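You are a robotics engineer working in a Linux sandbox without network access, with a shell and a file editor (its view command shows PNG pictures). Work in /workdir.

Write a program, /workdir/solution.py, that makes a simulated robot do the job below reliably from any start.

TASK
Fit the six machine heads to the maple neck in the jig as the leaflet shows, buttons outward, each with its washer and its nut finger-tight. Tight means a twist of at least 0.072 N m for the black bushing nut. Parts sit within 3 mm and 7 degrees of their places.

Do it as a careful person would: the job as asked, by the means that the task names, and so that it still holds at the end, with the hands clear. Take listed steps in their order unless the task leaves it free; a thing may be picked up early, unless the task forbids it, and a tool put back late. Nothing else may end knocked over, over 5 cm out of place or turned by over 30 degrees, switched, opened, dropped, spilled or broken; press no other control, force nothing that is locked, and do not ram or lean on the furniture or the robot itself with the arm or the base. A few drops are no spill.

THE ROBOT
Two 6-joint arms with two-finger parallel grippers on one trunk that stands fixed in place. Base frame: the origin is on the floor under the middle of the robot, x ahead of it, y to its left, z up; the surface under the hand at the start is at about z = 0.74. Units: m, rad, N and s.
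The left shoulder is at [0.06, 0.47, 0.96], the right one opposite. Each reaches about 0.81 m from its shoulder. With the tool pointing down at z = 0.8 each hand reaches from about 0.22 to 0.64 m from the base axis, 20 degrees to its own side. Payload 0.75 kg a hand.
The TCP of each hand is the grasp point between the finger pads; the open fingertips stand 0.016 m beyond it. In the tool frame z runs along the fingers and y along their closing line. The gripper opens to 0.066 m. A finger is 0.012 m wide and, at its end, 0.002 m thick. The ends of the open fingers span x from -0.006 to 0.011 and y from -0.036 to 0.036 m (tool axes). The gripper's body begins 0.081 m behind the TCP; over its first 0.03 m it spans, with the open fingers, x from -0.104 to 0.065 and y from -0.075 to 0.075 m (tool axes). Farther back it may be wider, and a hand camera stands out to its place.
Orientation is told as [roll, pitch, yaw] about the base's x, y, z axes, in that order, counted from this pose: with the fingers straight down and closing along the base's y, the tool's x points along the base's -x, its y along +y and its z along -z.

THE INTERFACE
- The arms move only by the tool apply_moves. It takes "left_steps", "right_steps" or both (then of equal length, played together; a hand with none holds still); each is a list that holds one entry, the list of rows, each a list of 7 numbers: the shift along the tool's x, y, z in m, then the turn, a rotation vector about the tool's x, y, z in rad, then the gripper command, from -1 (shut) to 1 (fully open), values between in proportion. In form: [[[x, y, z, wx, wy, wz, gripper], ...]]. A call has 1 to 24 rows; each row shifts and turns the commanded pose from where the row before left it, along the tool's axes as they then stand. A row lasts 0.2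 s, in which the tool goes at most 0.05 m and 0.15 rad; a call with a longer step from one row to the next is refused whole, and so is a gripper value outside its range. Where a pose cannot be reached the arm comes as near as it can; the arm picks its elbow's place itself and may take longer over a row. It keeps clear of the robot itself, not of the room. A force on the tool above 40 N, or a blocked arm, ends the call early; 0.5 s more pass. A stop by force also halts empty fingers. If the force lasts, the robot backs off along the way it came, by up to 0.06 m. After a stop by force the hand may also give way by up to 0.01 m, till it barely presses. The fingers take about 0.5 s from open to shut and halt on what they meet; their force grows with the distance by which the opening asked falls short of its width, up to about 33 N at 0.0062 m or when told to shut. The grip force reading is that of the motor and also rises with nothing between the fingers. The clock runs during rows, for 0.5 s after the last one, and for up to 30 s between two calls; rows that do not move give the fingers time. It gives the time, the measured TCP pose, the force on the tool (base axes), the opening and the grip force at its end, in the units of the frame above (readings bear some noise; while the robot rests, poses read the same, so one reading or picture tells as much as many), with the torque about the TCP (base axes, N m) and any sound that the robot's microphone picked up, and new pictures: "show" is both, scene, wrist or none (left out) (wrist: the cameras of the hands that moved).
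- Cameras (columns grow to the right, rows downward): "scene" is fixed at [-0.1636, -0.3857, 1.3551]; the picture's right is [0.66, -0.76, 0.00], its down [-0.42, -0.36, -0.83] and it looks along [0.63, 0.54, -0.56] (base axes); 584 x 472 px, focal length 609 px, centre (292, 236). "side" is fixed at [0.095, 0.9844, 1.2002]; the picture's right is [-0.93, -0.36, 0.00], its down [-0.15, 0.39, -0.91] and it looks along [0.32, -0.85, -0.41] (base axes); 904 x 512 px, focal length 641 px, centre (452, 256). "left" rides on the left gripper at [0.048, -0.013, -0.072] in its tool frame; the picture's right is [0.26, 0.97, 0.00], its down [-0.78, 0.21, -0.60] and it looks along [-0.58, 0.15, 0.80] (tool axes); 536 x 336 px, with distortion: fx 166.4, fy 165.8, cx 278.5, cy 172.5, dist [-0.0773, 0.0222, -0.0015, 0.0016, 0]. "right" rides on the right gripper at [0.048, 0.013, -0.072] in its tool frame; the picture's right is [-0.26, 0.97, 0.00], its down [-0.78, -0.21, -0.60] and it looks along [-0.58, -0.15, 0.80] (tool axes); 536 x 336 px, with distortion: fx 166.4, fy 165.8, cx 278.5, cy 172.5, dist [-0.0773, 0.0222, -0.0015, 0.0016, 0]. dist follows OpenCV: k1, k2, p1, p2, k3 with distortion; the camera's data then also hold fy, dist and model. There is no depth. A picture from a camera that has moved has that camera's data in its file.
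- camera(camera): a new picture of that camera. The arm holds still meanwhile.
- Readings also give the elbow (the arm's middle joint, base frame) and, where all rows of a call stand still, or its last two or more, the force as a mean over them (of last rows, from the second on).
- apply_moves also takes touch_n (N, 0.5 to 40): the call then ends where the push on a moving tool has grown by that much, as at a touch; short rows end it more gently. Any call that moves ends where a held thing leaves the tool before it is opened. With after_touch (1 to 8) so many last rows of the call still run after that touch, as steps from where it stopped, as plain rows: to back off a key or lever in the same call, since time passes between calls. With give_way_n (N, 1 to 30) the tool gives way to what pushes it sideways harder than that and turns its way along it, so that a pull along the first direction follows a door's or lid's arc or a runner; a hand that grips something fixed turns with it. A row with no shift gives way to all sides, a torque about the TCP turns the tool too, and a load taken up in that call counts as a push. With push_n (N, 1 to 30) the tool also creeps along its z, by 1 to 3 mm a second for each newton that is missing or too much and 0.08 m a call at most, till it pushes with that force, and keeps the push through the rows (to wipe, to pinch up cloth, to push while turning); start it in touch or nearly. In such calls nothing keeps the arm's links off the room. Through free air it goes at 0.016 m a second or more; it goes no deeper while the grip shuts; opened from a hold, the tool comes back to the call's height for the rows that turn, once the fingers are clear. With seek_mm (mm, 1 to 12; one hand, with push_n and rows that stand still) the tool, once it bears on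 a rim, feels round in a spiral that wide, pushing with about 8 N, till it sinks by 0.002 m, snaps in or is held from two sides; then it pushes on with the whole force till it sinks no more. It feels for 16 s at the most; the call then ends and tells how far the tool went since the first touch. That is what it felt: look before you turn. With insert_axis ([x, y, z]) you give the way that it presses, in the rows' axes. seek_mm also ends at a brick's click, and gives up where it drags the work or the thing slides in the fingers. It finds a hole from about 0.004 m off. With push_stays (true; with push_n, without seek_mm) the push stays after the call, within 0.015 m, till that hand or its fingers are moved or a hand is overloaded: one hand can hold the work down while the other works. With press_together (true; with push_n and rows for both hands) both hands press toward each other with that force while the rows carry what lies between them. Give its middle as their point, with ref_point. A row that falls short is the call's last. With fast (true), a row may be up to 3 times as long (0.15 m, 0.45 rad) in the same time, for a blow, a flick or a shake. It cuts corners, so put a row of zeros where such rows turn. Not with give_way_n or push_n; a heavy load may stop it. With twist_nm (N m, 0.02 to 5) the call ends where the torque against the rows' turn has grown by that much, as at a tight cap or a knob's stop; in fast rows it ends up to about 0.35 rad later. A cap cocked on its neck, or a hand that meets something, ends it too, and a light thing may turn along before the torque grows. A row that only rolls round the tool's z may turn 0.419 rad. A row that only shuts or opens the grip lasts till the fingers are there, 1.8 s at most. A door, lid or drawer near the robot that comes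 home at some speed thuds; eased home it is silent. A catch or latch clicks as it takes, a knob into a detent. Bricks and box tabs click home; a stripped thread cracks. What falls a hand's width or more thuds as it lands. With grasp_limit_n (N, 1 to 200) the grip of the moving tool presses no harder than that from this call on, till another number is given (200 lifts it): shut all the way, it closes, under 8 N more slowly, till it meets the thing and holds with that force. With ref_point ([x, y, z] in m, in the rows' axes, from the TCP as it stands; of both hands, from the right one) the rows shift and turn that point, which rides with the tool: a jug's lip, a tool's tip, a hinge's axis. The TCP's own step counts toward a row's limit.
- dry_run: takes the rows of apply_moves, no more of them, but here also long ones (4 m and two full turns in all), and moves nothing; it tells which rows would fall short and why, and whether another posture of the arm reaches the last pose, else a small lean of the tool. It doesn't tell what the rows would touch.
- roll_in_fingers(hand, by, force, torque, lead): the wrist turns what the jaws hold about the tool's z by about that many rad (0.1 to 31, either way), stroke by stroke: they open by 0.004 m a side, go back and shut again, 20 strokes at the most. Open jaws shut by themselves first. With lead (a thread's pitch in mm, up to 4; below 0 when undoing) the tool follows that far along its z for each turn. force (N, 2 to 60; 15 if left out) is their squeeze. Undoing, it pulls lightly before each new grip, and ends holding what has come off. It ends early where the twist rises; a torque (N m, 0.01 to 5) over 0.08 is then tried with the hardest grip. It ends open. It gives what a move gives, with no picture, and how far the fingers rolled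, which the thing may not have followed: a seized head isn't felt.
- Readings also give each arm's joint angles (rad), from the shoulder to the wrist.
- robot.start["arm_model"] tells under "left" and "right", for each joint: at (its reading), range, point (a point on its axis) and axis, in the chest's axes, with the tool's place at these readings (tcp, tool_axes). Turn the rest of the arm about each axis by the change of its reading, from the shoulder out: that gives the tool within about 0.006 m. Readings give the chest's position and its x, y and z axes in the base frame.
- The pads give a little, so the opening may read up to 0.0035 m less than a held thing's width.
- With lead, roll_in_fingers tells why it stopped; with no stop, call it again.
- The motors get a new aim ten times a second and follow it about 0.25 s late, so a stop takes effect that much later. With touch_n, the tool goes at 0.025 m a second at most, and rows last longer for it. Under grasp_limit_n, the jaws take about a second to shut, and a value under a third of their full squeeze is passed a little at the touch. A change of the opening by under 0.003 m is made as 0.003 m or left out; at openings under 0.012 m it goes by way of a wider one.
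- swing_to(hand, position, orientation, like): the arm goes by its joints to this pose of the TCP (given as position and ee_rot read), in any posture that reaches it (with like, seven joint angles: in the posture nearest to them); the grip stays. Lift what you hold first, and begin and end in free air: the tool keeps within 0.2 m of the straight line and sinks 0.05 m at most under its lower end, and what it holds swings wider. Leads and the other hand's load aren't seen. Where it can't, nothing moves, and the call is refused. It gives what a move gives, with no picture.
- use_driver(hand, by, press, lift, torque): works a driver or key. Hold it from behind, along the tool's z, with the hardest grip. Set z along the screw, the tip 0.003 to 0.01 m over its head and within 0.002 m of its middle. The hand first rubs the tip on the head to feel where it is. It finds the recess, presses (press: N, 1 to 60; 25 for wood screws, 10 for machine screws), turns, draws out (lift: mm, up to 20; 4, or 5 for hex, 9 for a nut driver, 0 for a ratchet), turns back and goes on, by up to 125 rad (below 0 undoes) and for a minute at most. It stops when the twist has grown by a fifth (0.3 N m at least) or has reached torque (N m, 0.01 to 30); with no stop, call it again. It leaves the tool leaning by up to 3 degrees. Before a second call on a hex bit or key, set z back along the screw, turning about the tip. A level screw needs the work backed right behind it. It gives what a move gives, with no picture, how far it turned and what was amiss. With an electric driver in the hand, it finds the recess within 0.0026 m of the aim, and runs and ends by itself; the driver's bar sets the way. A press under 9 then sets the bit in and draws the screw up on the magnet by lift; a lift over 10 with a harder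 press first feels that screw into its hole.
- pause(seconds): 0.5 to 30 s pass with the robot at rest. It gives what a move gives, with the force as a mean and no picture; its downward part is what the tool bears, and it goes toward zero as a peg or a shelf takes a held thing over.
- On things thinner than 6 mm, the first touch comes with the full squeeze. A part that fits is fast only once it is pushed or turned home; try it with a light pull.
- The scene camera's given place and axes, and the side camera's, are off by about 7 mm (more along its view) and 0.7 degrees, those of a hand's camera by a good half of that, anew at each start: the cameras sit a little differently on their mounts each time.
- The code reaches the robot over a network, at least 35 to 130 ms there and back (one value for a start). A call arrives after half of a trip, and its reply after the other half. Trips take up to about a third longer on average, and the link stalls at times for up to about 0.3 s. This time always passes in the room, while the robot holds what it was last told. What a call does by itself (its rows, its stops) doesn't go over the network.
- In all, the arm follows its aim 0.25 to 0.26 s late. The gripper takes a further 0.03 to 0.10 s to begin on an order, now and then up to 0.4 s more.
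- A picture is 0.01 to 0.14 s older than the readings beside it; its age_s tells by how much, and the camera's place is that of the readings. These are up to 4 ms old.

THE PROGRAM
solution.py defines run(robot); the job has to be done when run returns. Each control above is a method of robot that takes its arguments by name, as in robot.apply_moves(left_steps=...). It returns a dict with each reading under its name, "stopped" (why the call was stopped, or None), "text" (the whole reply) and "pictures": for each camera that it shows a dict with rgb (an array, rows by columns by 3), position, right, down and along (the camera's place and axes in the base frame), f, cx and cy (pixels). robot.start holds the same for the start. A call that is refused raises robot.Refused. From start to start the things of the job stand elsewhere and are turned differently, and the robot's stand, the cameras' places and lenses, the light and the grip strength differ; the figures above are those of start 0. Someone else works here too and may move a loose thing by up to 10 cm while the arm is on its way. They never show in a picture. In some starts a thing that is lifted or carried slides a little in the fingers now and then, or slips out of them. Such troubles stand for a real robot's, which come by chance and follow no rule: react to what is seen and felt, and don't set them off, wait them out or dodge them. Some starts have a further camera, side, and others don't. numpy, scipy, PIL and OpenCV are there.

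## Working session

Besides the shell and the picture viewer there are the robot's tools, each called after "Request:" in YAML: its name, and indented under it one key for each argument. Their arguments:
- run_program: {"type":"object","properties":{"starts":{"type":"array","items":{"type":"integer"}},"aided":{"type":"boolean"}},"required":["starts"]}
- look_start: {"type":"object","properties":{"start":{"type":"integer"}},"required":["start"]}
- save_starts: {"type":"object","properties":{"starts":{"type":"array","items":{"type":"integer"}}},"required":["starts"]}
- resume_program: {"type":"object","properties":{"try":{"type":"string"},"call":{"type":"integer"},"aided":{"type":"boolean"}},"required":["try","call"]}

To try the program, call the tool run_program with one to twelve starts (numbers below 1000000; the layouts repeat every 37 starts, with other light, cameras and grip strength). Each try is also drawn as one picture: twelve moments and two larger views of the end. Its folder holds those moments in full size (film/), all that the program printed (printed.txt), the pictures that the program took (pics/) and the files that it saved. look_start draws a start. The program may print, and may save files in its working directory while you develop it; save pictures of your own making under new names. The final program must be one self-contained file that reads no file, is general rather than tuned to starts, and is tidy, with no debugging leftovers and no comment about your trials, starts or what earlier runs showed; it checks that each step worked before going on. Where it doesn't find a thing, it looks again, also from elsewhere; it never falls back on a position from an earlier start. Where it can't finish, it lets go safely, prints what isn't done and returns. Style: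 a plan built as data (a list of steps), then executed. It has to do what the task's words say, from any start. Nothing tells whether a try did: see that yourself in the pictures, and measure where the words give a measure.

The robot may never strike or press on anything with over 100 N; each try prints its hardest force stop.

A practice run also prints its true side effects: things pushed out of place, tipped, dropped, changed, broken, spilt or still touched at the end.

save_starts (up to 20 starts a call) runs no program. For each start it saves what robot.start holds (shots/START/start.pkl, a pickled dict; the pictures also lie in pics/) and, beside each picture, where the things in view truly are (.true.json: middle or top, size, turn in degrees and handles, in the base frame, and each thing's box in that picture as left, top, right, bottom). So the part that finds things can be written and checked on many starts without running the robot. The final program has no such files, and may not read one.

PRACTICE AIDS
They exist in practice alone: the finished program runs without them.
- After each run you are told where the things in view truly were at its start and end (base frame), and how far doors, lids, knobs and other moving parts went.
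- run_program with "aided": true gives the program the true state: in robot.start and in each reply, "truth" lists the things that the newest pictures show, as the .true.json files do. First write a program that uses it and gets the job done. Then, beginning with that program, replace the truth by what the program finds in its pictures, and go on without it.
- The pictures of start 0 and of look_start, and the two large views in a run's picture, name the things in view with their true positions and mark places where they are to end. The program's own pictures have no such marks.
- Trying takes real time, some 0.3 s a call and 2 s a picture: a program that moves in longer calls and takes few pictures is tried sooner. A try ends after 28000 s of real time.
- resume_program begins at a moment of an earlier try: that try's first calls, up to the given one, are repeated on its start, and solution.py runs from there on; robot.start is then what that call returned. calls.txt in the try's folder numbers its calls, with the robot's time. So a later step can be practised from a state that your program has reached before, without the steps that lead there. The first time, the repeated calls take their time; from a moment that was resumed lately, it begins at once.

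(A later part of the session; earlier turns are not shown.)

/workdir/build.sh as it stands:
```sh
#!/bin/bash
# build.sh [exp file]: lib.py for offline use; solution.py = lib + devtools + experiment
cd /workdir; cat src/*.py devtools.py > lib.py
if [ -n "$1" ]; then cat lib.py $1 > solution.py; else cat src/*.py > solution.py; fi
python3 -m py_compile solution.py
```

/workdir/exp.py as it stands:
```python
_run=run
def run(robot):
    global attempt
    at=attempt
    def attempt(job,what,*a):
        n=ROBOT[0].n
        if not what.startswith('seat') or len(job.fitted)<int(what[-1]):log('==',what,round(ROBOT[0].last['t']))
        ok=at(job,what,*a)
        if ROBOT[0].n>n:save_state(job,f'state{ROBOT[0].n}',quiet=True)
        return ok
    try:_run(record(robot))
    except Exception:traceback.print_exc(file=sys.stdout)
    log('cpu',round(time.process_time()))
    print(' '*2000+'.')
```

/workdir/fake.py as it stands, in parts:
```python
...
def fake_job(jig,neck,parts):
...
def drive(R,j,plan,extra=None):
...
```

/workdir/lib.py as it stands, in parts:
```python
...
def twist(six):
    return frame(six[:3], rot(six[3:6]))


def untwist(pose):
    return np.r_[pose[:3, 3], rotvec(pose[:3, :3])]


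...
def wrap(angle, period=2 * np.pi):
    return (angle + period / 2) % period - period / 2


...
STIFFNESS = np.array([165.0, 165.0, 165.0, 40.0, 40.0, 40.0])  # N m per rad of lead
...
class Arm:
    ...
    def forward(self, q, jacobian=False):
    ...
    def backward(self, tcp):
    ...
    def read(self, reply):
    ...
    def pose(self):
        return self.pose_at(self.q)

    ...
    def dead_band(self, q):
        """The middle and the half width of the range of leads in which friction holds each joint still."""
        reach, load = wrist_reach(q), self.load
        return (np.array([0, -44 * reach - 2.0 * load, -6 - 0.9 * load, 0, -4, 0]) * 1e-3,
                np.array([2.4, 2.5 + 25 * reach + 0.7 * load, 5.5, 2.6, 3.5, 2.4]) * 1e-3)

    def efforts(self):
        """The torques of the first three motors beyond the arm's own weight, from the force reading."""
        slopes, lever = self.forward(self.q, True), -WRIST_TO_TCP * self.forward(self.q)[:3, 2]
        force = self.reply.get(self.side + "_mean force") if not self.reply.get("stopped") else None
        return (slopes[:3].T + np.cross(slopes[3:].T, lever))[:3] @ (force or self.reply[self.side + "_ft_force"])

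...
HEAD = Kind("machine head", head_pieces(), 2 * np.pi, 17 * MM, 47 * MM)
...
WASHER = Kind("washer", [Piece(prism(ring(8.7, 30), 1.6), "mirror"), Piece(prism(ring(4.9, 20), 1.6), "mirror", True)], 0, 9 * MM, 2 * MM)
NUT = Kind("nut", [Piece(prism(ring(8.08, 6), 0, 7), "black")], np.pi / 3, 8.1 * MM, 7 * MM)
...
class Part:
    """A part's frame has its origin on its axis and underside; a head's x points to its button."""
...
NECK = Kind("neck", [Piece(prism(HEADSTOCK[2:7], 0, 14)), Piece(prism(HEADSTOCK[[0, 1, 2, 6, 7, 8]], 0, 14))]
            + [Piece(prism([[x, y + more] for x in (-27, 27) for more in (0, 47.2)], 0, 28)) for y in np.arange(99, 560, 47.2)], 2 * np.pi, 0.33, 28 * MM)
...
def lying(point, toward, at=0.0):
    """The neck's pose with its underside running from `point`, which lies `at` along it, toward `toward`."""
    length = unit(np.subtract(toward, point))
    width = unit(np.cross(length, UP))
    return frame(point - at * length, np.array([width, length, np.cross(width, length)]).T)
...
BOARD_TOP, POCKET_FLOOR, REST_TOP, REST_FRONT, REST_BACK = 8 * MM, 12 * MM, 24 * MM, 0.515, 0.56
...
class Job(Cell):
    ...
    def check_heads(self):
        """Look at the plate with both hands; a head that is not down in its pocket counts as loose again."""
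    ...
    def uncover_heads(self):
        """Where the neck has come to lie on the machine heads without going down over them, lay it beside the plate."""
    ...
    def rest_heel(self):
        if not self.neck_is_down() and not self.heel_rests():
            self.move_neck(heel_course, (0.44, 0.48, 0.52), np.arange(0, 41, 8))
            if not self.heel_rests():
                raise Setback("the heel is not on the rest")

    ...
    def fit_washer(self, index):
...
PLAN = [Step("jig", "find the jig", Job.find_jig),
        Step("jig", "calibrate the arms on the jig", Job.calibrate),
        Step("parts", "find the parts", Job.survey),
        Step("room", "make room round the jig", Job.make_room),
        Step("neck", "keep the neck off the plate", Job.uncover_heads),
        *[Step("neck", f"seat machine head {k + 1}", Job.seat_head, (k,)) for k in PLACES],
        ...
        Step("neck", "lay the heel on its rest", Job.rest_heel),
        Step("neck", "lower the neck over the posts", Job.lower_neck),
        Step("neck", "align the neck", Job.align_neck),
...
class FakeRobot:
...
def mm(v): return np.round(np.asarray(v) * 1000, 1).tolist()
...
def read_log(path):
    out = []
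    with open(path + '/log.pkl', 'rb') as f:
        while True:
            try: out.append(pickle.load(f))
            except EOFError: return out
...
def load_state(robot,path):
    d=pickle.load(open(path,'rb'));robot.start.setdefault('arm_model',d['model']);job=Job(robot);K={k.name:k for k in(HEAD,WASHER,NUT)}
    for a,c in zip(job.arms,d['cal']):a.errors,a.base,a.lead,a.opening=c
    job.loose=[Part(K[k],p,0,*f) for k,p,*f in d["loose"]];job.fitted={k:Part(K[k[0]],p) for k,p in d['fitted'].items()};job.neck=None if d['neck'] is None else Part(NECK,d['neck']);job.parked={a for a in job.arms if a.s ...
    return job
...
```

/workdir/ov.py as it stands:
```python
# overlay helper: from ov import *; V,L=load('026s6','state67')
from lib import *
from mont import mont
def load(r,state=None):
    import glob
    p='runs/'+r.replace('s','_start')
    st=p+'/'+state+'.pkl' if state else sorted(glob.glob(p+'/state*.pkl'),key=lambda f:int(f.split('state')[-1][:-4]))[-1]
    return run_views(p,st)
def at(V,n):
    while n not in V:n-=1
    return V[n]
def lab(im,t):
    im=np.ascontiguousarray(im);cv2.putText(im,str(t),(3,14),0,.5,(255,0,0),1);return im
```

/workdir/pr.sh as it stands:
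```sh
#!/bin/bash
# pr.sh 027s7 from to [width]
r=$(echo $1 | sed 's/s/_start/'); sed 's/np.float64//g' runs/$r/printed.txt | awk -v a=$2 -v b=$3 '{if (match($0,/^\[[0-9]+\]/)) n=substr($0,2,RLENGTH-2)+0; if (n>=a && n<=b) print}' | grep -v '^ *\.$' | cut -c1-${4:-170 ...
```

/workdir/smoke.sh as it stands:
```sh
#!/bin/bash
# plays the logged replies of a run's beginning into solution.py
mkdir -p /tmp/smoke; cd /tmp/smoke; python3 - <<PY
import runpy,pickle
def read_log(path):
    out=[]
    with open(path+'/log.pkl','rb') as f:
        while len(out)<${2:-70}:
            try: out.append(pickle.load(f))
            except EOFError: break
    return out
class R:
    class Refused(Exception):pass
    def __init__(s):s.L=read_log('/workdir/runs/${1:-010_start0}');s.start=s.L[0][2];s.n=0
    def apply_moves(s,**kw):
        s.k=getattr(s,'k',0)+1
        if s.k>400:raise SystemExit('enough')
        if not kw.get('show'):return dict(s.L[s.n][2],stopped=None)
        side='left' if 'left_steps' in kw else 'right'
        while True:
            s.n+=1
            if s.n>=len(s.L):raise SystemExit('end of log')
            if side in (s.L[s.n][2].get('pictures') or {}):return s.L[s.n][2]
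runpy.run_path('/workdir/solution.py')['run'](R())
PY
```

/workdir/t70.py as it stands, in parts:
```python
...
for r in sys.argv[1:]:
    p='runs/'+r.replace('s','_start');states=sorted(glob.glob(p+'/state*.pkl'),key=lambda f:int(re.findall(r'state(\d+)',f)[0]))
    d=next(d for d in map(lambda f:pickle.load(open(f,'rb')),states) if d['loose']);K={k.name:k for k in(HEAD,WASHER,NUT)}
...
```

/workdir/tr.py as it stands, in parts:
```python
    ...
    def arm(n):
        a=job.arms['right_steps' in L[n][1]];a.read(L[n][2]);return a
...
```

```bash
cd /workdir && cat > t71.py <<'E'
"""exercise rare paths with the fake robot"""
import fake,lib,glob,re
from fake import *
r=sys.argv[1]
p='runs/'+r.replace('s','_start');states=sorted(glob.glob(p+'/state*.pkl'),key=lambda f:int(re.findall(r'state(\d+)',f)[0]))
d=next(d for d in map(lambda f:pickle.load(open(f,'rb')),states) if d['loose']);K={k.name:k for k in(HEAD,WASHER,NUT)}
parts=[Part(K[k],q,1.0,*f) for k,q,*f in d['loose']];base=d['cal'][0][1]
R,j=fake_job(-base[:2,3],d['neck'],parts)
seen=Counter()
def extra(what):
    seen[what]+=1
    if what=='lower the neck over the posts' and seen[what]==1:
        j.neck=Part(NECK,lying([0.004,0.003,0.059],[0,REST_BACK,REST_TOP]),1.0);print('UNCOVER');j.uncover_heads();print(mm(untwist(j.neck.pose)));j.check_heads();j.rest_heel()
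    if what=='fit washer 3':
        print('PRESS');j.fit_washer(1);j.fit_washer(1);j.fit_washer(0)
drive(R,j,[s for s in PLAN[2:] if 'nut' not in s.what],extra)
E
for r in 027s3 027s7; do python3 t71.py $r > /tmp/g.txt 2>&1; grep -A22 "UNCOVER" /tmp/g.txt | cut -c1-170; grep -A16 PRESS /tmp/g.txt | cut -c1-170; tail -3 /tmp/g.txt; done
```

```text
UNCOVER
[200] hold 0.36 0.17 20 0
[201] hover [0.0, 0.0, -0.0, 0.0, 0.0, 0.0] 1.0
[205] gripped 45.0 [0.1, -0.1, 0.6]
[206]   carried [0.1, -0.1, 0.4] [-0.4, -0.8, -0.0] [ 0.1 -0.4 -0.2] 1 45.0 None
[207]   carried [-1.9, -0.0, -1.3] [0.0, 9.1, -3.1] [ 0.1 -0.3 -0.2] 1 45.0 None
[208]   carried [0.4, -0.1, 1.5] [-0.9, -2.6, -0.0] [ 0.1 -0.4 -0.2] 1 45.0 None
[209]   carried [0.2, -0.1, 0.6] [-0.4, -1.0, -0.0] [ 0.1 -0.4 -0.2] 1 45.0 None
[210]   carried [0.1, 0.1, 0.2] [0.7, -0.3, 1.1] [ 0.1 -0.4 -0.2] 1 45.0 None
[110.0, 120.0, 4.0, 43.8, 5.4, 244.9]
[224] neck [110.0, 119.9, 4.4] [110.0, 119.9, 4.4, 47.8, 5.9, 244.9] 1.0
[224] hold 0.36 0.17 20 0
[225] hover [0.0, 0.0, 0.0, 0.0, 0.0, 0.0] 1.0
[229] gripped 45.0 [0.3, -0.1, 0.8]
[231]   carried [0.3, -0.1, 0.8] [-0.3, -1.5, -0.0] [ 0.1 -0.4 -0.2] 1 45.0 None
[232]   carried [0.1, -0.0, 0.2] [-0.1, -0.4, 0.0] [ 0.1 -0.4 -0.2] 1 45.0 None
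[233]   carried [-0.3, 0.1, -0.8] [0.6, 1.7, 0.0] [ 0.1 -0.3 -0.2] 1 45.0 None
[234]   seen [-0.2, 120.0, 75.1, -117.0, 1.7, 0.1] expected [0.0, 0.0, 0.0] 1.0 None
[235]   carried [0.4, -0.2, 1.6] [-1.2, -2.9, -0.0] [ 0.1 -0.4 -0.2] 1 45.0 None
[236]   seen [0.4, -0.2, 77.8, -93.8, -2.9, -0.1] expected [0.0, 0.0, 0.0] 1.0 None
[237]   carried [-0.3, 0.1, 0.4] [0.3, 0.7, -0.8] [ 0.1 -0.4 -0.2] 1 45.0 None
[238]   seen [-0.4, 0.1, 70.3, -81.7, 0.8, -1.8] expected [0.0, 0.0, 0.0] 1.0 None
[239]   carried [0.1, -0.0, 0.3] [-0.1, -0.6, 0.0] [ 0.1 -0.4 -0.2] 1 45.0 None
PRESS
[303]   touch [-1.4, -1.5, -0.0] [-0.6 -0.1  0. ]
[304]   touch [-2.9, -3.0, -0.0] [-0.6 -0.1  0. ]
[304]   pressed 6 45 [-2.9, -3.0, -0.0] [-0.6 -0.1  0. ] None
[307]   on post washer [0.0, 0.0, 38.5] 0 1.0 None
[316]   touch [-2.0, 2.3, -0.0] [ 0.1 -0.5 -0.3]
[317]   touch [-4.0, 4.6, -0.0] [ 0.1 -0.5 -0.3]
[317]   pressed 30 285 [-4.0, 4.6, -0.0] [ 0.1 -0.5 -0.3] None
[320]   on post washer [0.0, 0.0, 38.5] 0 1.0 None
[329]   touch [-1.3, -1.2, 0.0] [-0.6 -0.1  0. ]
[330]   touch [-2.7, -2.4, 0.0] [-0.6 -0.1  0. ]
[330]   pressed 0 45 [-2.7, -2.4, 0.0] [-0.6 -0.1  0. ] None
[333]   on post washer [0.0, 0.0, 38.5] 0 1.0 None
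[333] carry washer 0.9 left 18 262 52 [-123.3, 243.2, -0.3] [22.0, 42.0, 38.0]
[338]   hover [0.0, 0.0, 0.0] 1.0 1.0 None
[343]   touch [-1.5, 1.0, -0.0] [ 0.1 -0.3 -0.2]
[343]   near [0.0, 0.0, 0.0] 1.0
[414]   on post washer [0.0, 0.0, 38.5] 0 1.0 None
UNDONE []
== end 419 848 90
UNCOVER
[262] hold 2.35 0.17 40 21
[264] hover [0.0, -0.0, -0.0, 0.0, 0.0, 0.0] 1.0
[268] gripped 45.0 [-0.1, 0.0, 0.0]
[269]   carried [0.0, -0.0, 0.1] [-0.0, -0.2, -0.0] [ 0.1 -0.4 -0.2] 1 45.0 None
[270]   carried [-0.3, 0.0, -1.1] [0.3, 2.0, -0.0] [ 0.1 -0.4 -0.2] 1 45.0 None
[271]   carried [0.3, -0.0, 1.1] [-0.3, -1.7, -0.0] [ 0.1 -0.4 -0.2] 1 45.0 None
[272]   carried [0.1, -0.0, 0.4] [-0.1, -0.5, -0.0] [ 0.1 -0.4 -0.2] 1 45.0 None
[273]   carried [0.0, -0.0, 0.1] [-0.0, -0.1, -0.0] [ 0.1 -0.4 -0.2] 1 45.0 None
[110.0, 120.0, 4.0, 43.8, 5.4, 244.9]
[287] neck [110.0, 119.9, 4.4] [110.0, 119.9, 4.4, 47.8, 5.9, 244.9] 1.0
[287] hold 1.61 0.17 40 15
[288] hover [0.0, -0.0, 0.0, 0.0, 0.0, 0.0] 1.0
[292] gripped 45.0 [0.0, -0.0, 0.1]
[295]   carried [0.0, -0.0, 0.1] [-0.0, -0.2, -0.0] [ 0.2 -0.5 -0.2] 1 45.0 None
[296]   carried [-0.1, 0.0, -0.4] [0.1, 0.5, -0.0] [ 0.2 -0.4 -0.2] 1 45.0 None
[297]   carried [-0.3, 0.0, -1.2] [0.3, 2.0, -0.0] [ 0.1 -0.4 -0.2] 1 45.0 None
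[298]   seen [-0.3, 119.9, 74.8, -117.3, 2.0, 0.1] expected [0.0, 0.0, 0.0] 1.0 None
[299]   carried [0.3, -0.1, 1.1] [-0.4, -1.8, -0.0] [ 0.1 -0.4 -0.2] 1 45.0 None
[300]   seen [0.2, -0.1, 77.2, -93.0, -1.8, -0.1] expected [0.0, 0.0, 0.0] 1.0 None
[301]   carried [0.1, -0.0, 0.3] [-0.0, -0.5, -0.0] [ 0.1 -0.4 -0.2] 1 45.0 None
[302]   seen [0.1, -0.0, 70.3, -82.0, -0.5, -0.6] expected [0.0, 0.0, 0.0] 1.0 None
[303]   carried [0.0, -0.0, 0.2] [-0.0, -0.3, 0.0] [ 0.1 -0.4 -0.2] 1 45.0 None
PRESS
[376]   touch [-2.7, -2.5, -0.0] [-0.6 -0.1  0. ]
[377]   touch [-5.4, -5.1, -0.0] [-0.6 -0.1  0. ]
[377]   pressed 42 22 [-5.4, -5.1, -0.0] [-0.6 -0.1  0. ] None
[380]   on post washer [0.0, 0.0, 38.5] 0 1.0 None
[385]   touch [-2.8, -2.4, 0.0] [-0.6 -0.1  0. ]
[386]   touch [-5.4, -5.0, -0.0] [-0.6 -0.1  0. ]
[386]   pressed 42 22 [-5.4, -5.0, -0.0] [-0.6 -0.1  0. ] None
[389]   on post washer [0.0, 0.0, 38.5] 0 1.0 None
[394]   touch [-3.0, -2.1, -0.0] [-0.6 -0.1  0. ]
[395]   touch [-5.9, -4.2, -0.0] [-0.6 -0.1  0. ]
[395]   pressed 36 30 [-5.9, -4.2, -0.0] [-0.6 -0.1  0. ] None
[398]   on post washer [0.0, 0.0, 38.5] 0 1.0 None
[398] carry washer 4.9 right 48 120 -82 [-122.2, -141.0, -0.2] [22.0, 42.0, 38.0]
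[401]   hover [0.0, 0.0, 0.0] 1.0 1.0 None
[406]   touch [-1.5, -1.5, 0.0] [-0.6 -0.   0. ]
[406]   near [0.0, 0.0, 0.0] 1.0
[482]   on post washer [0.0, 0.0, 38.5] 0 1.0 None
UNDONE []
== end 487 953 105
```

```bash
cd /workdir && cp -r src src_bak5
./build.sh exp.py && ./smoke.sh | tail -5; for d in runs/027*; do echo $d $(ls -l --time-style=+%H:%M:%S $d/printed.txt | awk '{print $6}') $(ls -ltr --time-style=+%H:%M:%S $d | sed -n 2p | awk '{print $6}') $(wc -l < $d/calls.txt); done
```

```text
[38] survey [0, 0, 0] [('nut', [62.5, 4.3, 0.5], np.float64(0.81), '')]
[38] == make room round the jig 221
[38] == keep the neck off the plate 221
[38] == seat machine head 1 221
[38] carry machine head 1.0 left 18 237 78 [-94.4, 240.9, 0.5] [22.0, 42.0, 12.0]
runs/027_start11 22:05:34 00:00:00 1135
runs/027_start12 21:57:46 00:00:00 1077
runs/027_start17 22:01:37 00:00:00 892
runs/027_start20 22:10:04 00:00:00 1083
runs/027_start22 21:43:37 00:00:00 794
runs/027_start23 21:12:17 00:00:00 450
runs/027_start25 22:06:09 00:00:00 997
runs/027_start27 22:03:45 00:00:00 944
runs/027_start3 21:50:34 00:00:00 587
runs/027_start31 22:25:12 00:00:00 1248
runs/027_start4 21:46:03 00:00:00 1022
runs/027_start7 21:01:17 00:00:00 135
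end of log
```

```bash
cd /workdir && ls -l --time-style=full-iso runs/027_start31 | head -20; ls -l --time-style=full-iso runs/027_start31/pics | sed -n '2,4p;$p'; for d in runs/02[0-6]*; do echo $d $(ls -l --time-style=+%H:%M:%S $d/printed.txt | awk '{print $6}') $(wc -l < $d/calls.txt) $(tail -1 $d/calls.txt | cut -c1-40); done; df -h /workdir | tail -1; du -sh runs
```

```text
total 99288
-rw-r--r-- 1 agent agent    30834 1970-01-01 00:00:00.000000000 +0000 calls.txt
drwxr-xr-x 2 agent agent     4096 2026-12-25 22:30:18.464154682 +0000 film
-rw-r--r-- 1 agent agent  1506026 1970-01-01 00:00:00.000000000 +0000 film.png
-rw-r--r-- 1 agent agent 86186352 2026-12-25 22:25:12.368143494 +0000 log.pkl
drwxr-xr-x 2 agent agent    12288 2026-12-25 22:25:04.596083768 +0000 pics
-rw-r--r-- 1 agent agent    29352 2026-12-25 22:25:12.371415274 +0000 printed.txt
-rw-r--r-- 1 agent agent   113977 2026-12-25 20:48:47.274178713 +0000 solution.py
-rw-r--r-- 1 agent agent     5795 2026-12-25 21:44:38.540054540 +0000 state1018.pkl
-rw-r--r-- 1 agent agent     6081 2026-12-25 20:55:50.262334561 +0000 state102.pkl
-rw-r--r-- 1 agent agent     5767 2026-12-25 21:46:12.645761323 +0000 state1047.pkl
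-rw-r--r-- 1 agent agent     5767 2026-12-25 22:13:29.069952264 +0000 state1176.pkl
-rw-r--r-- 1 agent agent     5767 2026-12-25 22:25:04.652623884 +0000 state1243.pkl
-rw-r--r-- 1 agent agent     5775 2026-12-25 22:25:12.371415274 +0000 state1248.pkl
-rw-r--r-- 1 agent agent     6065 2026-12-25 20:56:49.449241133 +0000 state128.pkl
-rw-r--r-- 1 agent agent     6046 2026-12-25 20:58:37.091940907 +0000 state179.pkl
-rw-r--r-- 1 agent agent     6028 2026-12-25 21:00:03.506257446 +0000 state221.pkl
-rw-r--r-- 1 agent agent     6011 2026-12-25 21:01:06.201182049 +0000 state250.pkl
-rw-r--r-- 1 agent agent     5992 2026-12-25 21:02:17.247045725 +0000 state284.pkl
-rw-r--r-- 1 agent agent     2593 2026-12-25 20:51:21.219881967 +0000 state29.pkl
-rw-r--r-- 1 agent agent    275 1970-01-01 00:00:00.000000000 +0000 000_left.json
-rw-r--r-- 1 agent agent 292039 1970-01-01 00:00:00.000000000 +0000 000_left.png
-rw-r--r-- 1 agent agent    278 1970-01-01 00:00:00.000000000 +0000 000_right.json
-rw-r--r-- 1 agent agent 257452 1970-01-01 00:00:00.000000000 +0000 997_right.png
runs/020_start0 17:30:36 602 602 1070.9 s apply_moves
runs/021_start0 17:45:07 724 724 1172.4 s apply_moves
runs/022_start0 17:50:17 668 668 1121.5 s apply_moves
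runs/023_start0 17:58:11 455 455 874.8 s apply_moves
runs/024_start0 18:52:11 1166 1166 2043.3 s apply_moves
runs/026_start1 19:32:20 352 352 884.7 s apply_moves
runs/026_start10 19:32:42 412 412 892.8 s apply_moves
runs/026_start12 19:33:13 419 419 921.9 s apply_moves
runs/026_start17 19:42:14 580 580 1303.2 s apply_moves
runs/026_start2 19:30:58 371 371 820.4 s apply_moves
runs/026_start20 19:36:59 513 513 1070.1 s apply_moves
runs/026_start25 19:35:46 471 471 1021.7 s apply_moves
runs/026_start32 19:46:47 483 483 1626.9 s apply_moves
runs/026_start36 19:30:25 314 314 751.9 s apply_moves
runs/026_start6 19:24:59 176 176 500.9 s apply_moves
runs/026_start7 19:26:28 198 198 612.2 s apply_moves
runs/026_start9 19:27:20 260 260 636.7 s apply_moves
/dev/vda        252G  8.7G   73G  11% /
6.1G	runs
```

```bash
cd /workdir && for s in 31 4 20; do echo s$s; ls -l --time-style=+%H:%M:%S runs/027_start$s/state*.pkl | awk '{print $6,$7}' | sed 's/runs.*state//;s/.pkl//' | sort | tr '\n' ';'; echo; done; grep "==" runs/027_start31/printed.txt | tail -8
```

```text
s31
20:49:11 6;20:51:21 29;20:53:15 41;20:55:50 102;20:56:49 128;20:58:37 179;21:00:03 221;21:01:06 250;21:02:17 284;21:03:03 304;21:04:22 347;21:05:26 372;21:06:12 394;21:07:01 421;21:08:26 467;21:09:04 482;21:09:45 500;21:11:29 548;21:13:01 587;21:14:46 628;21:16:15 658;21:34:47 867;21:36:27 899;21:37:54 927;21:42:44 983;21:43:09 990;21:44:38 1018;21:46:12 1047;22:13:29 1176;22:25:04 1243;22:25:12 1248;
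s4
20:48:55 2;20:51:02 28;20:53:13 40;20:54:52 70;20:56:07 100;20:57:10 129;20:58:45 173;21:00:21 220;21:02:16 272;21:03:15 294;21:04:27 330;21:04:52 338;21:05:36 357;21:06:45 390;21:07:58 421;21:09:00 456;21:09:58 483;21:11:13 515;21:12:39 543;21:14:17 572;21:26:10 726;21:27:41 758;21:29:13 792;21:30:45 822;21:32:57 865;21:45:52 1017;21:46:03 1022;
s20
20:47:55 2;20:50:03 30;20:54:22 53;20:55:54 80;20:56:57 106;20:58:00 139;20:59:07 174;21:00:07 201;21:01:13 229;21:02:01 250;21:03:13 288;21:04:12 308;21:04:59 331;21:05:53 362;21:06:42 391;21:07:34 415;21:08:16 433;21:08:46 446;21:09:17 454;21:10:50 496;21:12:41 523;21:12:57 527;21:13:38 540;21:14:13 548;21:16:14 578;21:16:52 586;21:19:06 617;21:20:41 650;21:22:06 677;21:50:06 815;21:51:40 844;21:53:04 878;21:54:45 919;21:56:11 947;22:07:58 1058;22:08:59 1069;22:09:57 1079;22:10:04 1083;
[983] == recover 1820
[990] == start nut 5 1833
[1018] == start nut 6 1870
[1047] == tighten nut 6 1920
[1176] == recover 2188
[1176] == start nut 6 2188
[1176] == tighten nut 6 2188
[1243] == stand clear 2330
```

```bash
cd /workdir && for s in 11 12 17 22 25 27; do echo s$s; ls -l --time-style=+%H:%M:%S runs/027_start$s/state*.pkl | awk '{print $6,$7}' | sed 's/runs.*state//;s/.pkl//' | sort | awk '{split($1,a,":");t=a[1]*3600+a[2]*60+a[3]; if(NR>1&&t-p>240)printf "%d-%d:%ds ",q,$2,t-p; p=t;q=$2}'; echo; grep "== tighten" -A0 runs/027_start$s/printed.txt | tr '\n' ' '; echo; done; ./pr.sh 027s20 677 720 150; ./pr.sh 027s31 1176 1200 150
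```

```text
s11
572-772:876s 804-879:382s 894-982:346s 998-1060:441s 1060-1131:623s 
[572] == tighten nut 2 1242 
s12
708-846:1108s 950-1072:819s 
[708] == tighten nut 2 1462 -- [950] == tighten nut 6 1920 
s17
578-617:367s 617-655:332s 655-694:373s 694-733:332s 733-772:416s 772-811:390s 811-850:324s 850-888:325s 

s22
684-710:251s 762-789:249s 

s25
605-673:413s 673-713:310s 713-753:358s 753-793:313s 793-833:372s 833-873:371s 873-913:313s 913-953:313s 953-993:306s 

s27
551-656:597s 656-697:354s 697-738:351s 738-779:350s 779-820:343s 820-860:384s 860-900:328s 900-940:314s 

[677] == tighten nut 2 1614
[677] strokes 1.3 left 120.0 12 15
[683]   0.25 45 120 [-0.1, 1.0, -1.3] [-0.1, 1.0, -1.3] [0.4, 0.6, 0.4] [13.3] [13.3] 0.06 
[688]   0.46 0 120 [2.1, 2.2, -1.4] [-0.3, -0.4, -0.0] [0.7, 1.0, -0.5] [13.3] [13.4] 0.09 
[694]   0.79 0 120 [3.6, 2.3, -1.5] [-0.0, 0.0, -1.5] [0.5, 0.4, -1.3] [15.3] [15.3] 0.06 
[699]   1.13 0 120 [5.3, 3.6, -1.3] [-0.2, -0.5, -1.2] [-0.1, -0.7, -1.3] [15.2] [15.2] 0.04 
[704]   1.46 0 120 [6.0, 3.9, -1.3] [-0.2, -0.9, -0.9] [0.5, 0.2, -0.3] [13.3] [13.3] 0.18 
[710]   1.79 0 120 [8.6, 4.3, -1.3] [1.0, 0.6, -0.8] [-0.0, -0.8, -1.6] [15.3] [15.3] 0.11 
[716]   2.13 0 120 [8.9, 4.3, -1.3] [1.1, 0.5, -1.4] [0.3, -0.6, -0.0] [13.4] [13.3] 0.07 
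[1176]   on post nut [0.3, 0.2, 41.8] 50 0.68 ([-28.7, 54.8, 49.3], -156.0, 1)
[1176]   on post nut [-0.5, 0.3, 43.4] -9 0.74 ([-28.7, 54.8, 49.3], -156.0, 1)
tighten nut 6: the nut is not tight on its washer
[1176] == recover 2188
[1176] == start nut 6 2188
[1176] == tighten nut 6 2188
[1176] strokes 1.6 left 120.0 18 15
[1186]   2.75 24 120 [2.7, 1.4, -0.2] [2.0, 1.3, 0.2] [3.7, -5.8, 9.2] [13.3] [0.0] 0.0 stopped in row 9 (left hand): the held thing left the tool; th
[1191]   3.02 0 120 [-0.4, -0.5, -0.4] [-0.4, -0.5, -0.4] [-6.6, -11.6, 3.9] [15.8] [0.0] -0.05 stopped in row 22 (left hand): the held thing left the
[1195]   3.35 0 120 [-0.3, -0.1, -0.3] [-0.3, -0.1, -0.3] [-6.4, -10.7, 3.9] [16.0] [0.0] 0.02 stopped in row 22 (left hand): the held thing left the 
```

```bash
cd /workdir && ./pr.sh 027s20 716 816 140; ./pr.sh 027s4 572 730 140 | sed -n '1,8p;18,30p'; grep -n "TURNING_HEIGHT =\|TURNING_HEIGHT," src_bak4/*.py | head -2
```

```text
[716]   2.13 0 120 [8.9, 4.3, -1.3] [1.1, 0.5, -1.4] [0.3, -0.6, -0.0] [13.4] [13.3] 0.07 
[722]   2.46 0 120 [5.2, 2.5, -1.3] [1.0, -0.8, 0.6] [0.4, -1.0, -0.1] [13.3] [13.3] 0.13 
[730]   2.79 0 120 [7.1, 3.4, -1.4] [0.4, 0.1, -0.6] [0.5, -0.1, -0.2] [13.3] [13.3] 0.12 
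[735]   3.13 0 120 [2.7, 2.6, -1.2] [-1.1, -0.1, -1.0] [1.2, 1.6, -0.2] [13.3] [13.3] 0.12 
[741]   3.46 0 120 [4.4, 3.1, -1.2] [-0.4, -1.2, -0.5] [0.6, 0.3, -0.1] [13.3] [13.3] 0.12 
[746]   3.79 0 120 [5.3, 2.8, -1.3] [0.5, 0.1, -1.2] [0.3, -1.0, -1.5] [15.3] [15.3] 0.09 
[753]   4.13 0 120 [4.7, 2.3, -1.2] [-0.6, -1.1, -0.5] [0.7, 0.1, 0.1] [13.4] [13.3] 0.05 
[758]   4.46 0 120 [7.2, 3.8, -1.3] [0.6, -0.0, -0.8] [0.8, -0.4, -0.2] [13.3] [13.3] 0.11 
[765]   4.79 0 120 [8.3, 4.8, -1.3] [0.3, -0.3, -0.6] [0.3, 0.1, -1.5] [15.2] [15.2] 0.1 
[773]   5.13 0 120 [6.7, 3.7, -1.2] [-1.9, -0.2, -1.2] [0.9, 1.4, -0.4] [13.3] [13.3] 0.14 
[783]   5.46 0 120 [-2.7, -2.2, -1.4] [1.1, 0.8, -0.6] [-0.1, -0.5, -1.0] [15.1] [15.3, 15.3, 15.3] 0.1 
[805]   5.79 0 120 [7.0, 4.4, -1.4] [0.0, -0.0, -0.4] [0.1, 0.3, 0.0] [13.3] [13.3, 13.3, 13.3, 13.3] 0.2 
[812]   6.13 0 30 [-0.1, 0.2, -1.4] [-0.1, 0.2, -1.4] [0.5, 0.1, 0.1] [13.3] [13.3, 13.4, 13.7, 14.0] 0.28 
[815]   on post nut [-0.3, 0.2, 40.6] 2 0.78 ([21.8, 4.3, 43.4], -152.0, 0)
[815]   on post nut [0.0, 0.0, 44.4] 1 0.3 ([21.8, 4.3, 43.4], -152.0, 0)
[815] == start nut 3 1890
[815] carry nut 0.6 left 0 338 22 [-88.7, 228.7, -1.2] [22.0, 42.0, 40.0]
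[572] == tighten nut 2 1183
[572] strokes 1.3 right 120.0 12 105
[581]   0.25 52 120 [1.4, -1.4, 0.2] [0.8, -0.6, -0.8] [0.2, -1.0, -1.4] [13.3] [13.3] 0.07 
[589]   0.44 0 120 [-1.4, 0.8, -0.5] [1.4, 1.2, 2.5] [-0.4, -1.3, -0.8] [13.3] [13.3] 0.05 
[595]   0.77 0 120 [-2.2, -0.2, -2.4] [0.2, 0.2, 0.1] [-0.3, -1.0, -0.2] [13.3] [13.3] 0.03 
[601]   1.11 0 120 [-1.6, 1.2, -2.1] [-0.7, 0.1, 1.2] [-0.0, -0.6, 0.9] [13.3] [13.3] 0.03 
[605]   1.44 0 120 [-1.1, -0.3, 0.1] [-1.1, -0.3, 0.1] [-0.2, -0.8, -1.0] [13.3] [13.3] 0.02 
[609]   1.77 0 120 [-1.1, -0.9, -0.5] [-1.1, -0.9, -0.5] [-1.2, -0.7, -0.8] [13.3] [13.3] 0.01 
[673]   5.11 0 120 [0.4, 0.6, 5.8] [0.6, 0.8, 1.3] [-1.3, -1.1, 1.9] [13.3] [13.3] 0.03 
[681]   5.44 0 120 [-0.8, 0.5, 4.8] [-1.2, -0.8, 0.0] [-1.0, -0.9, -0.1] [13.3] [13.3, 13.3] 0.03 
[703]   5.77 0 120 [-1.0, 0.7, 3.0] [0.4, 1.3, 0.6] [0.7, -0.7, 1.9] [12.9] [13.3, 13.3, 13.3, 13.3] 0.21 
[713]   6.11 0 22 [2.0, 1.5, 7.0] [0.8, 0.7, 1.7] [0.3, 0.9, 1.4] [13.7] [13.7, 14.1, 14.4] 0.2 
[723]   6.17 22 75 [-0.3, -0.2, 0.2] [-0.3, -0.2, 0.2] [-0.4, -0.3, 0.1] [14.8] [14.1, 13.7, 13.3, 14.1] 0.21 
[726]   on post nut [-0.3, -0.4, 39.3] 42 0.71 ([26.6, 8.0, 44.7], -170.0, 0)
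[726]   on post nut [-0.1, -0.4, 44.0] 9 0.31 ([26.6, 8.0, 44.7], -170.0, 0)
[726] == start nut 3 1480
[726] carry nut 1.5 right 18 82 7 [-107.8, 62.5, -0.0] [22.0, 42.0, 40.0]
[728]   hover [0.0, 0.2, -0.0] 0.96 1.0 ([-103.6, 70.5, 3.7], 174.0, 0)
src_bak4/g_job.py:14:TURNING_HEIGHT, NUT_OPENING, TIGHTENING_GRIP, LEAD = 42.5 * MM, 23 * MM, 27, MM / (2 * np.pi)
```

```bash
cd /workdir && cat tr.py && cat > t72.py <<'E'
"""cumulative command vs efforts"""
from lib import *
r,a,b=sys.argv[1],int(sys.argv[2]),int(sys.argv[3]);p='runs/'+r.replace('s','_start');L=read_log(p);R=FakeRobot(L[0][2]);job=load_state(R,p+f'/state{a}.pkl')
side='left' if 'left_steps' in L[a+3][1] else 'right';arm=job.arms[side=='right'];arm.read(L[a][2]);cmd=arm.forward(arm.q+arm.lead)
for n in range(a+1,b+1):
    name,kw,rep=L[n]
    if side+'_steps' not in kw:continue
    for row in kw[side+'_steps'][0]:cmd=cmd@twist(np.array(row[:6]))
    before=arm.q;arm.read(rep);aim=arm.backward(cmd);lead=wrap(aim-arm.q);d,f=arm.dead_band(arm.q)
    J=arm.forward(arm.q,True);F=np.array(rep.get(side+'_mean force') or rep[side+'_ft_force']);tau=J.T@np.r_[F,rep[side+'_torque']]
    print(n,len(kw[side+'_steps'][0]),'w',round(arm.width*1e3),'lead-droop',np.round((lead-d)*1e3).astype(int),'eff',np.round(-arm.efforts()/.165).astype(int),'full',np.round(-tau/STIFFNESS*1e3).astype(int),'moved',np.round((arm.q-before)*1e3).astype(int),mm(arm.pose[:3,3]))
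E
python3 t72.py 027s20 677 735
```

```text
from ov import *
import glob,re
def opened(r):
    p='runs/'+r.replace('s','_start');L=read_log(p);R=FakeRobot(L[0][2])
    job=load_state(R,sorted(glob.glob(p+'/state*.pkl'),key=lambda f:int(f.split('state')[-1][:-4]))[-1])
    o=inverse(job.arms[0].base)[:3,3];o=np.array([round((o[0]-.012)/.05)*.05+.012,round((o[1]-.005)/.05)*.05+.005,.74])
    lines=[(int(m.group(1)),m.group(2)) for l in open(p+'/printed.txt') for m in [re.match(r'\[(\d+)\] (.*)',l.replace('np.float64',''))] if m]
    def arm(n):
        a=job.arms['right_steps' in L[n][1]];a.read(L[n][2]);return a
    def true(n,word,near):
        T=[(np.array(t['centre'])-o,t['yaw'],t['tilt']) for t in things(L[n][2]) if word in t['name']]
        return min(T,key=lambda t:np.linalg.norm(t[0]-near)) if T else (np.full(3,np.nan),0,0)
    return L,job,lines,arm,true
def nums(s):return [float(x) for x in re.findall(r'-?\d+\.?\d*',s)]
678 3 w 22 lead-droop [ -2 -26   6   3  -1   1] eff [  1 -19  -8] full [  1 -14  -3   2  19   1] moved [ -1 -15 -33  -2  50   5] [24.3, -2.7, 66.1]
679 18 w 22 lead-droop [-1 -9 -7  0  3  3] eff [ -3 -16  -6] full [ -4 -10  -1  -9  23   1] moved [  90  -10    3 -282   28 1980] [22.3, -1.0, 73.5]
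680 8 w 22 lead-droop [ -4  29 -16   1   8   3] eff [-3 15  9] full [-3 18 12 -1 11  0] moved [ -3  31  46  -1 -66  12] [21.7, 2.4, 42.1]
681 8 w 22 lead-droop [ -3 -13   0   2  -1  -3] eff [  1 -18   3] full [ 1  0 21  4 74  0] moved [ -38  -99  196  114 -218 -830] [23.1, 0.2, 42.2]
682 1 w 13 lead-droop [-3 -8 -5  2  4 -3] eff [-1 -8  7] full [-1  9 24 -2 70 -1] moved [ 1 -6  5  0 -5  0] [23.1, -0.4, 44.2]
683 14 w 13 lead-droop [ -3  26 -17   2  11  -5] eff [-1 14 -2] full [ -5  -2 -18   2 -69   0] moved [  -83    71  -138   280   152 -1491] [22.0, -0.8, 44.0]
684 1 w 23 lead-droop [ -2  23 -15   3  12  -5] eff [ 0 13  2] full [ -3   3  -8  -3 -43  -1] moved [ 0  3 -2  0  0  0] [22.2, -0.7, 42.7]
685 22 w 23 lead-droop [  6  24 -19  -1  15   2] eff [ 3 11 -3] full [  6  -7 -21   1 -76   0] moved [ 116   40  -80 -395   77 2321] [25.5, 2.5, 42.2]
686 1 w 23 lead-droop [ 0 11 -7 -1  3 -3] eff [ 1  1 -4] full [  3 -10 -15  -1 -47  -1] moved [  6   3 -10   0   9   4] [23.1, 0.0, 43.5]
687 1 w 13 lead-droop [ 0 11 -6  0  3 -4] eff [0 7 3] full [ 1  6  2 -1 -6  0] moved [0 0 0 0 0 1] [23.0, -0.1, 43.5]
688 23 w 13 lead-droop [ -2  24 -14   2   9  -5] eff [-4 17  0] full [ -7   1 -17  -1 -68   0] moved [ -123   -44    90   395   -85 -2327] [22.3, -0.4, 43.1]
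689 1 w 23 lead-droop [-2 19 -8  3  5 -3] eff [-1 15  3] full [ -3   6  -6  -2 -39   0] moved [ 0  5 -6  0  5 -2] [22.4, -0.3, 42.2]
690 22 w 23 lead-droop [  7  21 -13   0  14   8] eff [ 2 13 -1] full [  4  -4 -19   2 -72   1] moved [ 115   39  -78 -395   71 2318] [27.0, 2.7, 42.0]
691 1 w 23 lead-droop [ 1 12  3  0 -3  3] eff [ 4 10 -4] full [  7 -10 -23   5 -82   1] moved [  7   2 -18   0  18   4] [24.3, -0.5, 46.0]
692 1 w 23 lead-droop [-1 12  0  1  3  3] eff [-1 20 17] full [-3 36 33  4 64  0] moved [  0   0  15  -1 -12   1] [23.4, 0.4, 42.0]
693 1 w 15 lead-droop [-1 13 -1  1  5  3] eff [ 0 13 12] full [-2 25 24  2 50 -1] moved [ 0 -1  1  0 -2  0] [23.4, 0.1, 42.1]
694 22 w 15 lead-droop [ -5  20  -5   7   6 -12] eff [ 2 19  0] full [ -2   3 -16   6 -71   0] moved [ -120   -40    79   391   -76 -2314] [22.1, -1.0, 42.3]
695 1 w 23 lead-droop [-4 19 -4  7  6 -2] eff [ 0 16  0] full [ -3   2 -14   1 -60  -1] moved [  0   1  -1   0   0 -10] [22.4, -1.2, 42.3]
696 22 w 23 lead-droop [ 11  22 -11   1  14   7] eff [ 3 18  5] full [  5   9  -5   5 -39   1] moved [ 109   38  -76 -392   72 2319] [28.7, 4.0, 42.2]
697 1 w 23 lead-droop [ 0 10 -4  2  5  1] eff [ 1  0 -6] full [  3 -13 -18   0 -51   0] moved [12  4 -8 -1  9  7] [23.2, -0.1, 42.3]
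698 1 w 15 lead-droop [ 1 10 -4  3  5 -2] eff [0 7 3] full [ 0  6  2 -1 -5  0] moved [-1  0  0 -2  0  3] [24.1, 0.6, 42.2]
699 22 w 15 lead-droop [-5 22 -9  1 13 -3] eff [-3 21  2] full [ -7   5 -14  -2 -66   1] moved [ -120   -44    90   401   -88 -2329] [21.6, -2.1, 42.2]
700 1 w 23 lead-droop [-4 18 -3  0  8  0] eff [-3 18  0] full [ -6   3 -14  -3 -63   0] moved [-1  4 -7  1  5 -3] [22.0, -2.0, 42.1]
701 22 w 23 lead-droop [11 19 -3  1  9  6] eff [ 5 16  1] full [  7   1 -15   4 -66   0] moved [ 109   40  -81 -399   78 2323] [29.4, 4.3, 42.2]
702 1 w 23 lead-droop [-1 11 -3  2  7  2] eff [-2  4 -4] full [  0 -10 -18  -4 -57   1] moved [13  3 -7 -1  8  4] [23.2, -0.5, 42.6]
703 1 w 13 lead-droop [-1 11  0  3  0  3] eff [-1 16  6] full [  0  10   0  -1 -28   0] moved [ 0  0 -4 -2  7 -1] [23.4, 0.4, 43.5]
704 22 w 13 lead-droop [ -5  26 -14   3  15 -14] eff [-4 23  4] full [ -6   9 -11  -2 -60  -3] moved [ -122   -51   104   398  -101 -2311] [22.1, -1.2, 43.2]
705 1 w 23 lead-droop [-4 16  1  0  3 -3] eff [-2 20  2] full [ -5   6 -12  -3 -61  -1] moved [ -1   9 -15   3  13 -11] [22.0, -1.4, 42.1]
706 22 w 23 lead-droop [14 14  6  3  8  7] eff [ 2 17  1] full [  4   2 -14   2 -65   1] moved [ 107   43  -87 -401   74 2318] [32.0, 4.7, 42.2]
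707 1 w 23 lead-droop [ 3  9 -1  7  6  0] eff [-1 15  8] full [-1 15  8  4  1  0] moved [ 12   5 -11   2  17   4] [25.6, 1.4, 42.2]
708 1 w 23 lead-droop [ 3  9 -7  1 10 -1] eff [ 2  4 -6] full [  5 -13 -23   1 -71   0] moved [ 2  0 -2  1  4  1] [24.4, 1.0, 42.7]
709 1 w 15 lead-droop [ 2  9 -7  1 11 -1] eff [0 6 3] full [ 0  4  1 -1 -8  0] moved [1 0 0 0 0 0] [24.1, 0.6, 42.7]
710 22 w 15 lead-droop [-5 20 -4  2 12 -6] eff [ 1 25  4] full [ -2   9 -13   3 -68  -1] moved [ -118   -51   106   395  -103 -2321] [21.6, -2.2, 41.9]
711 1 w 23 lead-droop [-4 17  1  0  8 -2] eff [-2 23  3] full [ -5   8 -12  -3 -64   0] moved [-1  3 -5  2  3 -3] [21.9, -2.4, 41.9]
712 22 w 23 lead-droop [14 16  3  8 13  6] eff [ 2 22  4] full [  4   7 -11   4 -64   1] moved [ 107   42  -84 -406   75 2320] [32.3, 4.6, 42.2]
713 1 w 23 lead-droop [6 8 5 7 6 1] eff [ 4  9 -4] full [  7 -10 -22   8 -77  -1] moved [  8   7 -15   5  18   4] [27.3, 2.0, 42.4]
714 1 w 23 lead-droop [ 6  7 -4  0 13  3] eff [ 2  7 -4] full [  4  -9 -19   3 -67   1] moved [4 0 0 3 4 0] [24.5, 0.8, 42.1]
715 1 w 13 lead-droop [4 4 8 0 2 2] eff [ 0 12  3] full [  2   2  -8  -1 -43   0] moved [  1   4 -12   0  11   1] [24.2, 0.0, 43.6]
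716 23 w 13 lead-droop [ -2  16  -1   5   8 -10] eff [ 3 19  0] full [ -1   1 -19   9 -77   0] moved [ -119   -57   116   394  -109 -2317] [21.9, -2.0, 43.5]
717 1 w 23 lead-droop [-1 12  1  4  8  1] eff [ 0 15  0] full [ -4   1 -14   1 -60   0] moved [  0   3  -2   0   1 -10] [21.9, -1.7, 42.0]
718 22 w 23 lead-droop [12 11  4  3  9  9] eff [ 7 15 -1] full [  9  -3 -18   7 -72   1] moved [ 111   42  -86 -397   78 2320] [28.6, 2.9, 42.2]
719 1 w 23 lead-droop [2 6 3 3 8 1] eff [ 5  9 -4] full [  8  -9 -23   6 -79   1] moved [ 10   2 -10   6  11   6] [22.9, -1.8, 43.7]
720 1 w 23 lead-droop [-1  3  9  2  7 -2] eff [-1  8 -3] full [  1  -8 -19  -1 -67   0] moved [-3  3 -7  1  7 -2] [24.4, -0.4, 44.1]
721 1 w 13 lead-droop [-1  1 14  2  2 -1] eff [-2 16  7] full [-2 15  6 -1 -3 -1] moved [ 0  3 -4  0  4  0] [24.6, -0.0, 43.7]
722 22 w 13 lead-droop [ -3  14   3   3   9 -10] eff [-1 25  3] full [ -5   8 -14   0 -71  -1] moved [ -117   -52   107   391  -101 -2313] [22.0, -2.4, 43.4]
723 1 w 23 lead-droop [-2 12  3  2 12  3] eff [-1 19  8] full [ -2  14   2  -4 -23  -1] moved [ -1   2   0   1  -3 -13] [22.5, -2.3, 42.2]
724 22 w 23 lead-droop [14 12  2  5 16  3] eff [ 3 19  2] full [  6   2 -15   5 -69   1] moved [ 109   40  -81 -400   75 2329] [30.5, 3.8, 42.1]
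725 1 w 23 lead-droop [ 7 -3 17  7  3  1] eff [ 5 14  8] full [ 5 14  7 12 -1  1] moved [  7  11 -23   2  20   0] [27.0, 0.8, 42.3]
726 1 w 23 lead-droop [ 2 -2  7  1  8  1] eff [ 0  4 -5] full [  2 -12 -21  -1 -65   0] moved [ 9 -1 -5  1 12  0] [22.3, -1.7, 44.0]
727 1 w 23 lead-droop [-1 -3 18  3  1 -3] eff [ 0  7 -4] full [  2 -10 -21   0 -73   0] moved [-6  1 -8  6  9 -2] [24.2, -0.3, 45.9]
728 1 w 23 lead-droop [ 1 -3 21  1  0  1] eff [1 3 4] full [ 0  9 10  2 23  0] moved [ 0  0  9  0 -9 -5] [23.8, 0.5, 42.9]
729 1 w 13 lead-droop [ 0 -3 23  3  0  2] eff [ 1 13  7] full [ 1 13  7  2  0  0] moved [ 1  0 -2 -2  0  0] [23.9, -0.3, 43.8]
730 22 w 13 lead-droop [ -3  12   4   9  14 -13] eff [ 1 23  3] full [ -2   7 -13   3 -66  -1] moved [ -117   -58   118   385  -110 -2305] [22.1, -1.5, 43.3]
731 1 w 23 lead-droop [-3  5 12  7  5 -4] eff [-2 15 -1] full [ -5  -1 -17  -1 -68  -1] moved [ 0  6 -9  1  9 -8] [21.5, -1.4, 42.1]
732 22 w 23 lead-droop [ 9 11  1  1 14  8] eff [ 1 18  2] full [  4   2 -14   1 -67   0] moved [ 112   34  -69 -391   69 2316] [26.1, 2.9, 42.4]
733 1 w 23 lead-droop [ 2 -1 10  0  5  2] eff [1 5 2] full [  2   2  -1   0 -13  -1] moved [ 8  2 -4  0  5  7] [22.3, 0.2, 42.5]
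734 1 w 13 lead-droop [1 1 9 1 5 0] eff [-1 10  6] full [-1 11  7 -2  5  0] moved [ 2 -2  0 -1  0  2] [21.9, -0.5, 43.4]
735 22 w 13 lead-droop [ 0 10  7  5  6 -9] eff [-5 26  4] full [ -8   9 -12  -6 -68  -2] moved [ -126   -38    78   393   -75 -2319] [22.9, 0.2, 43.3]
```

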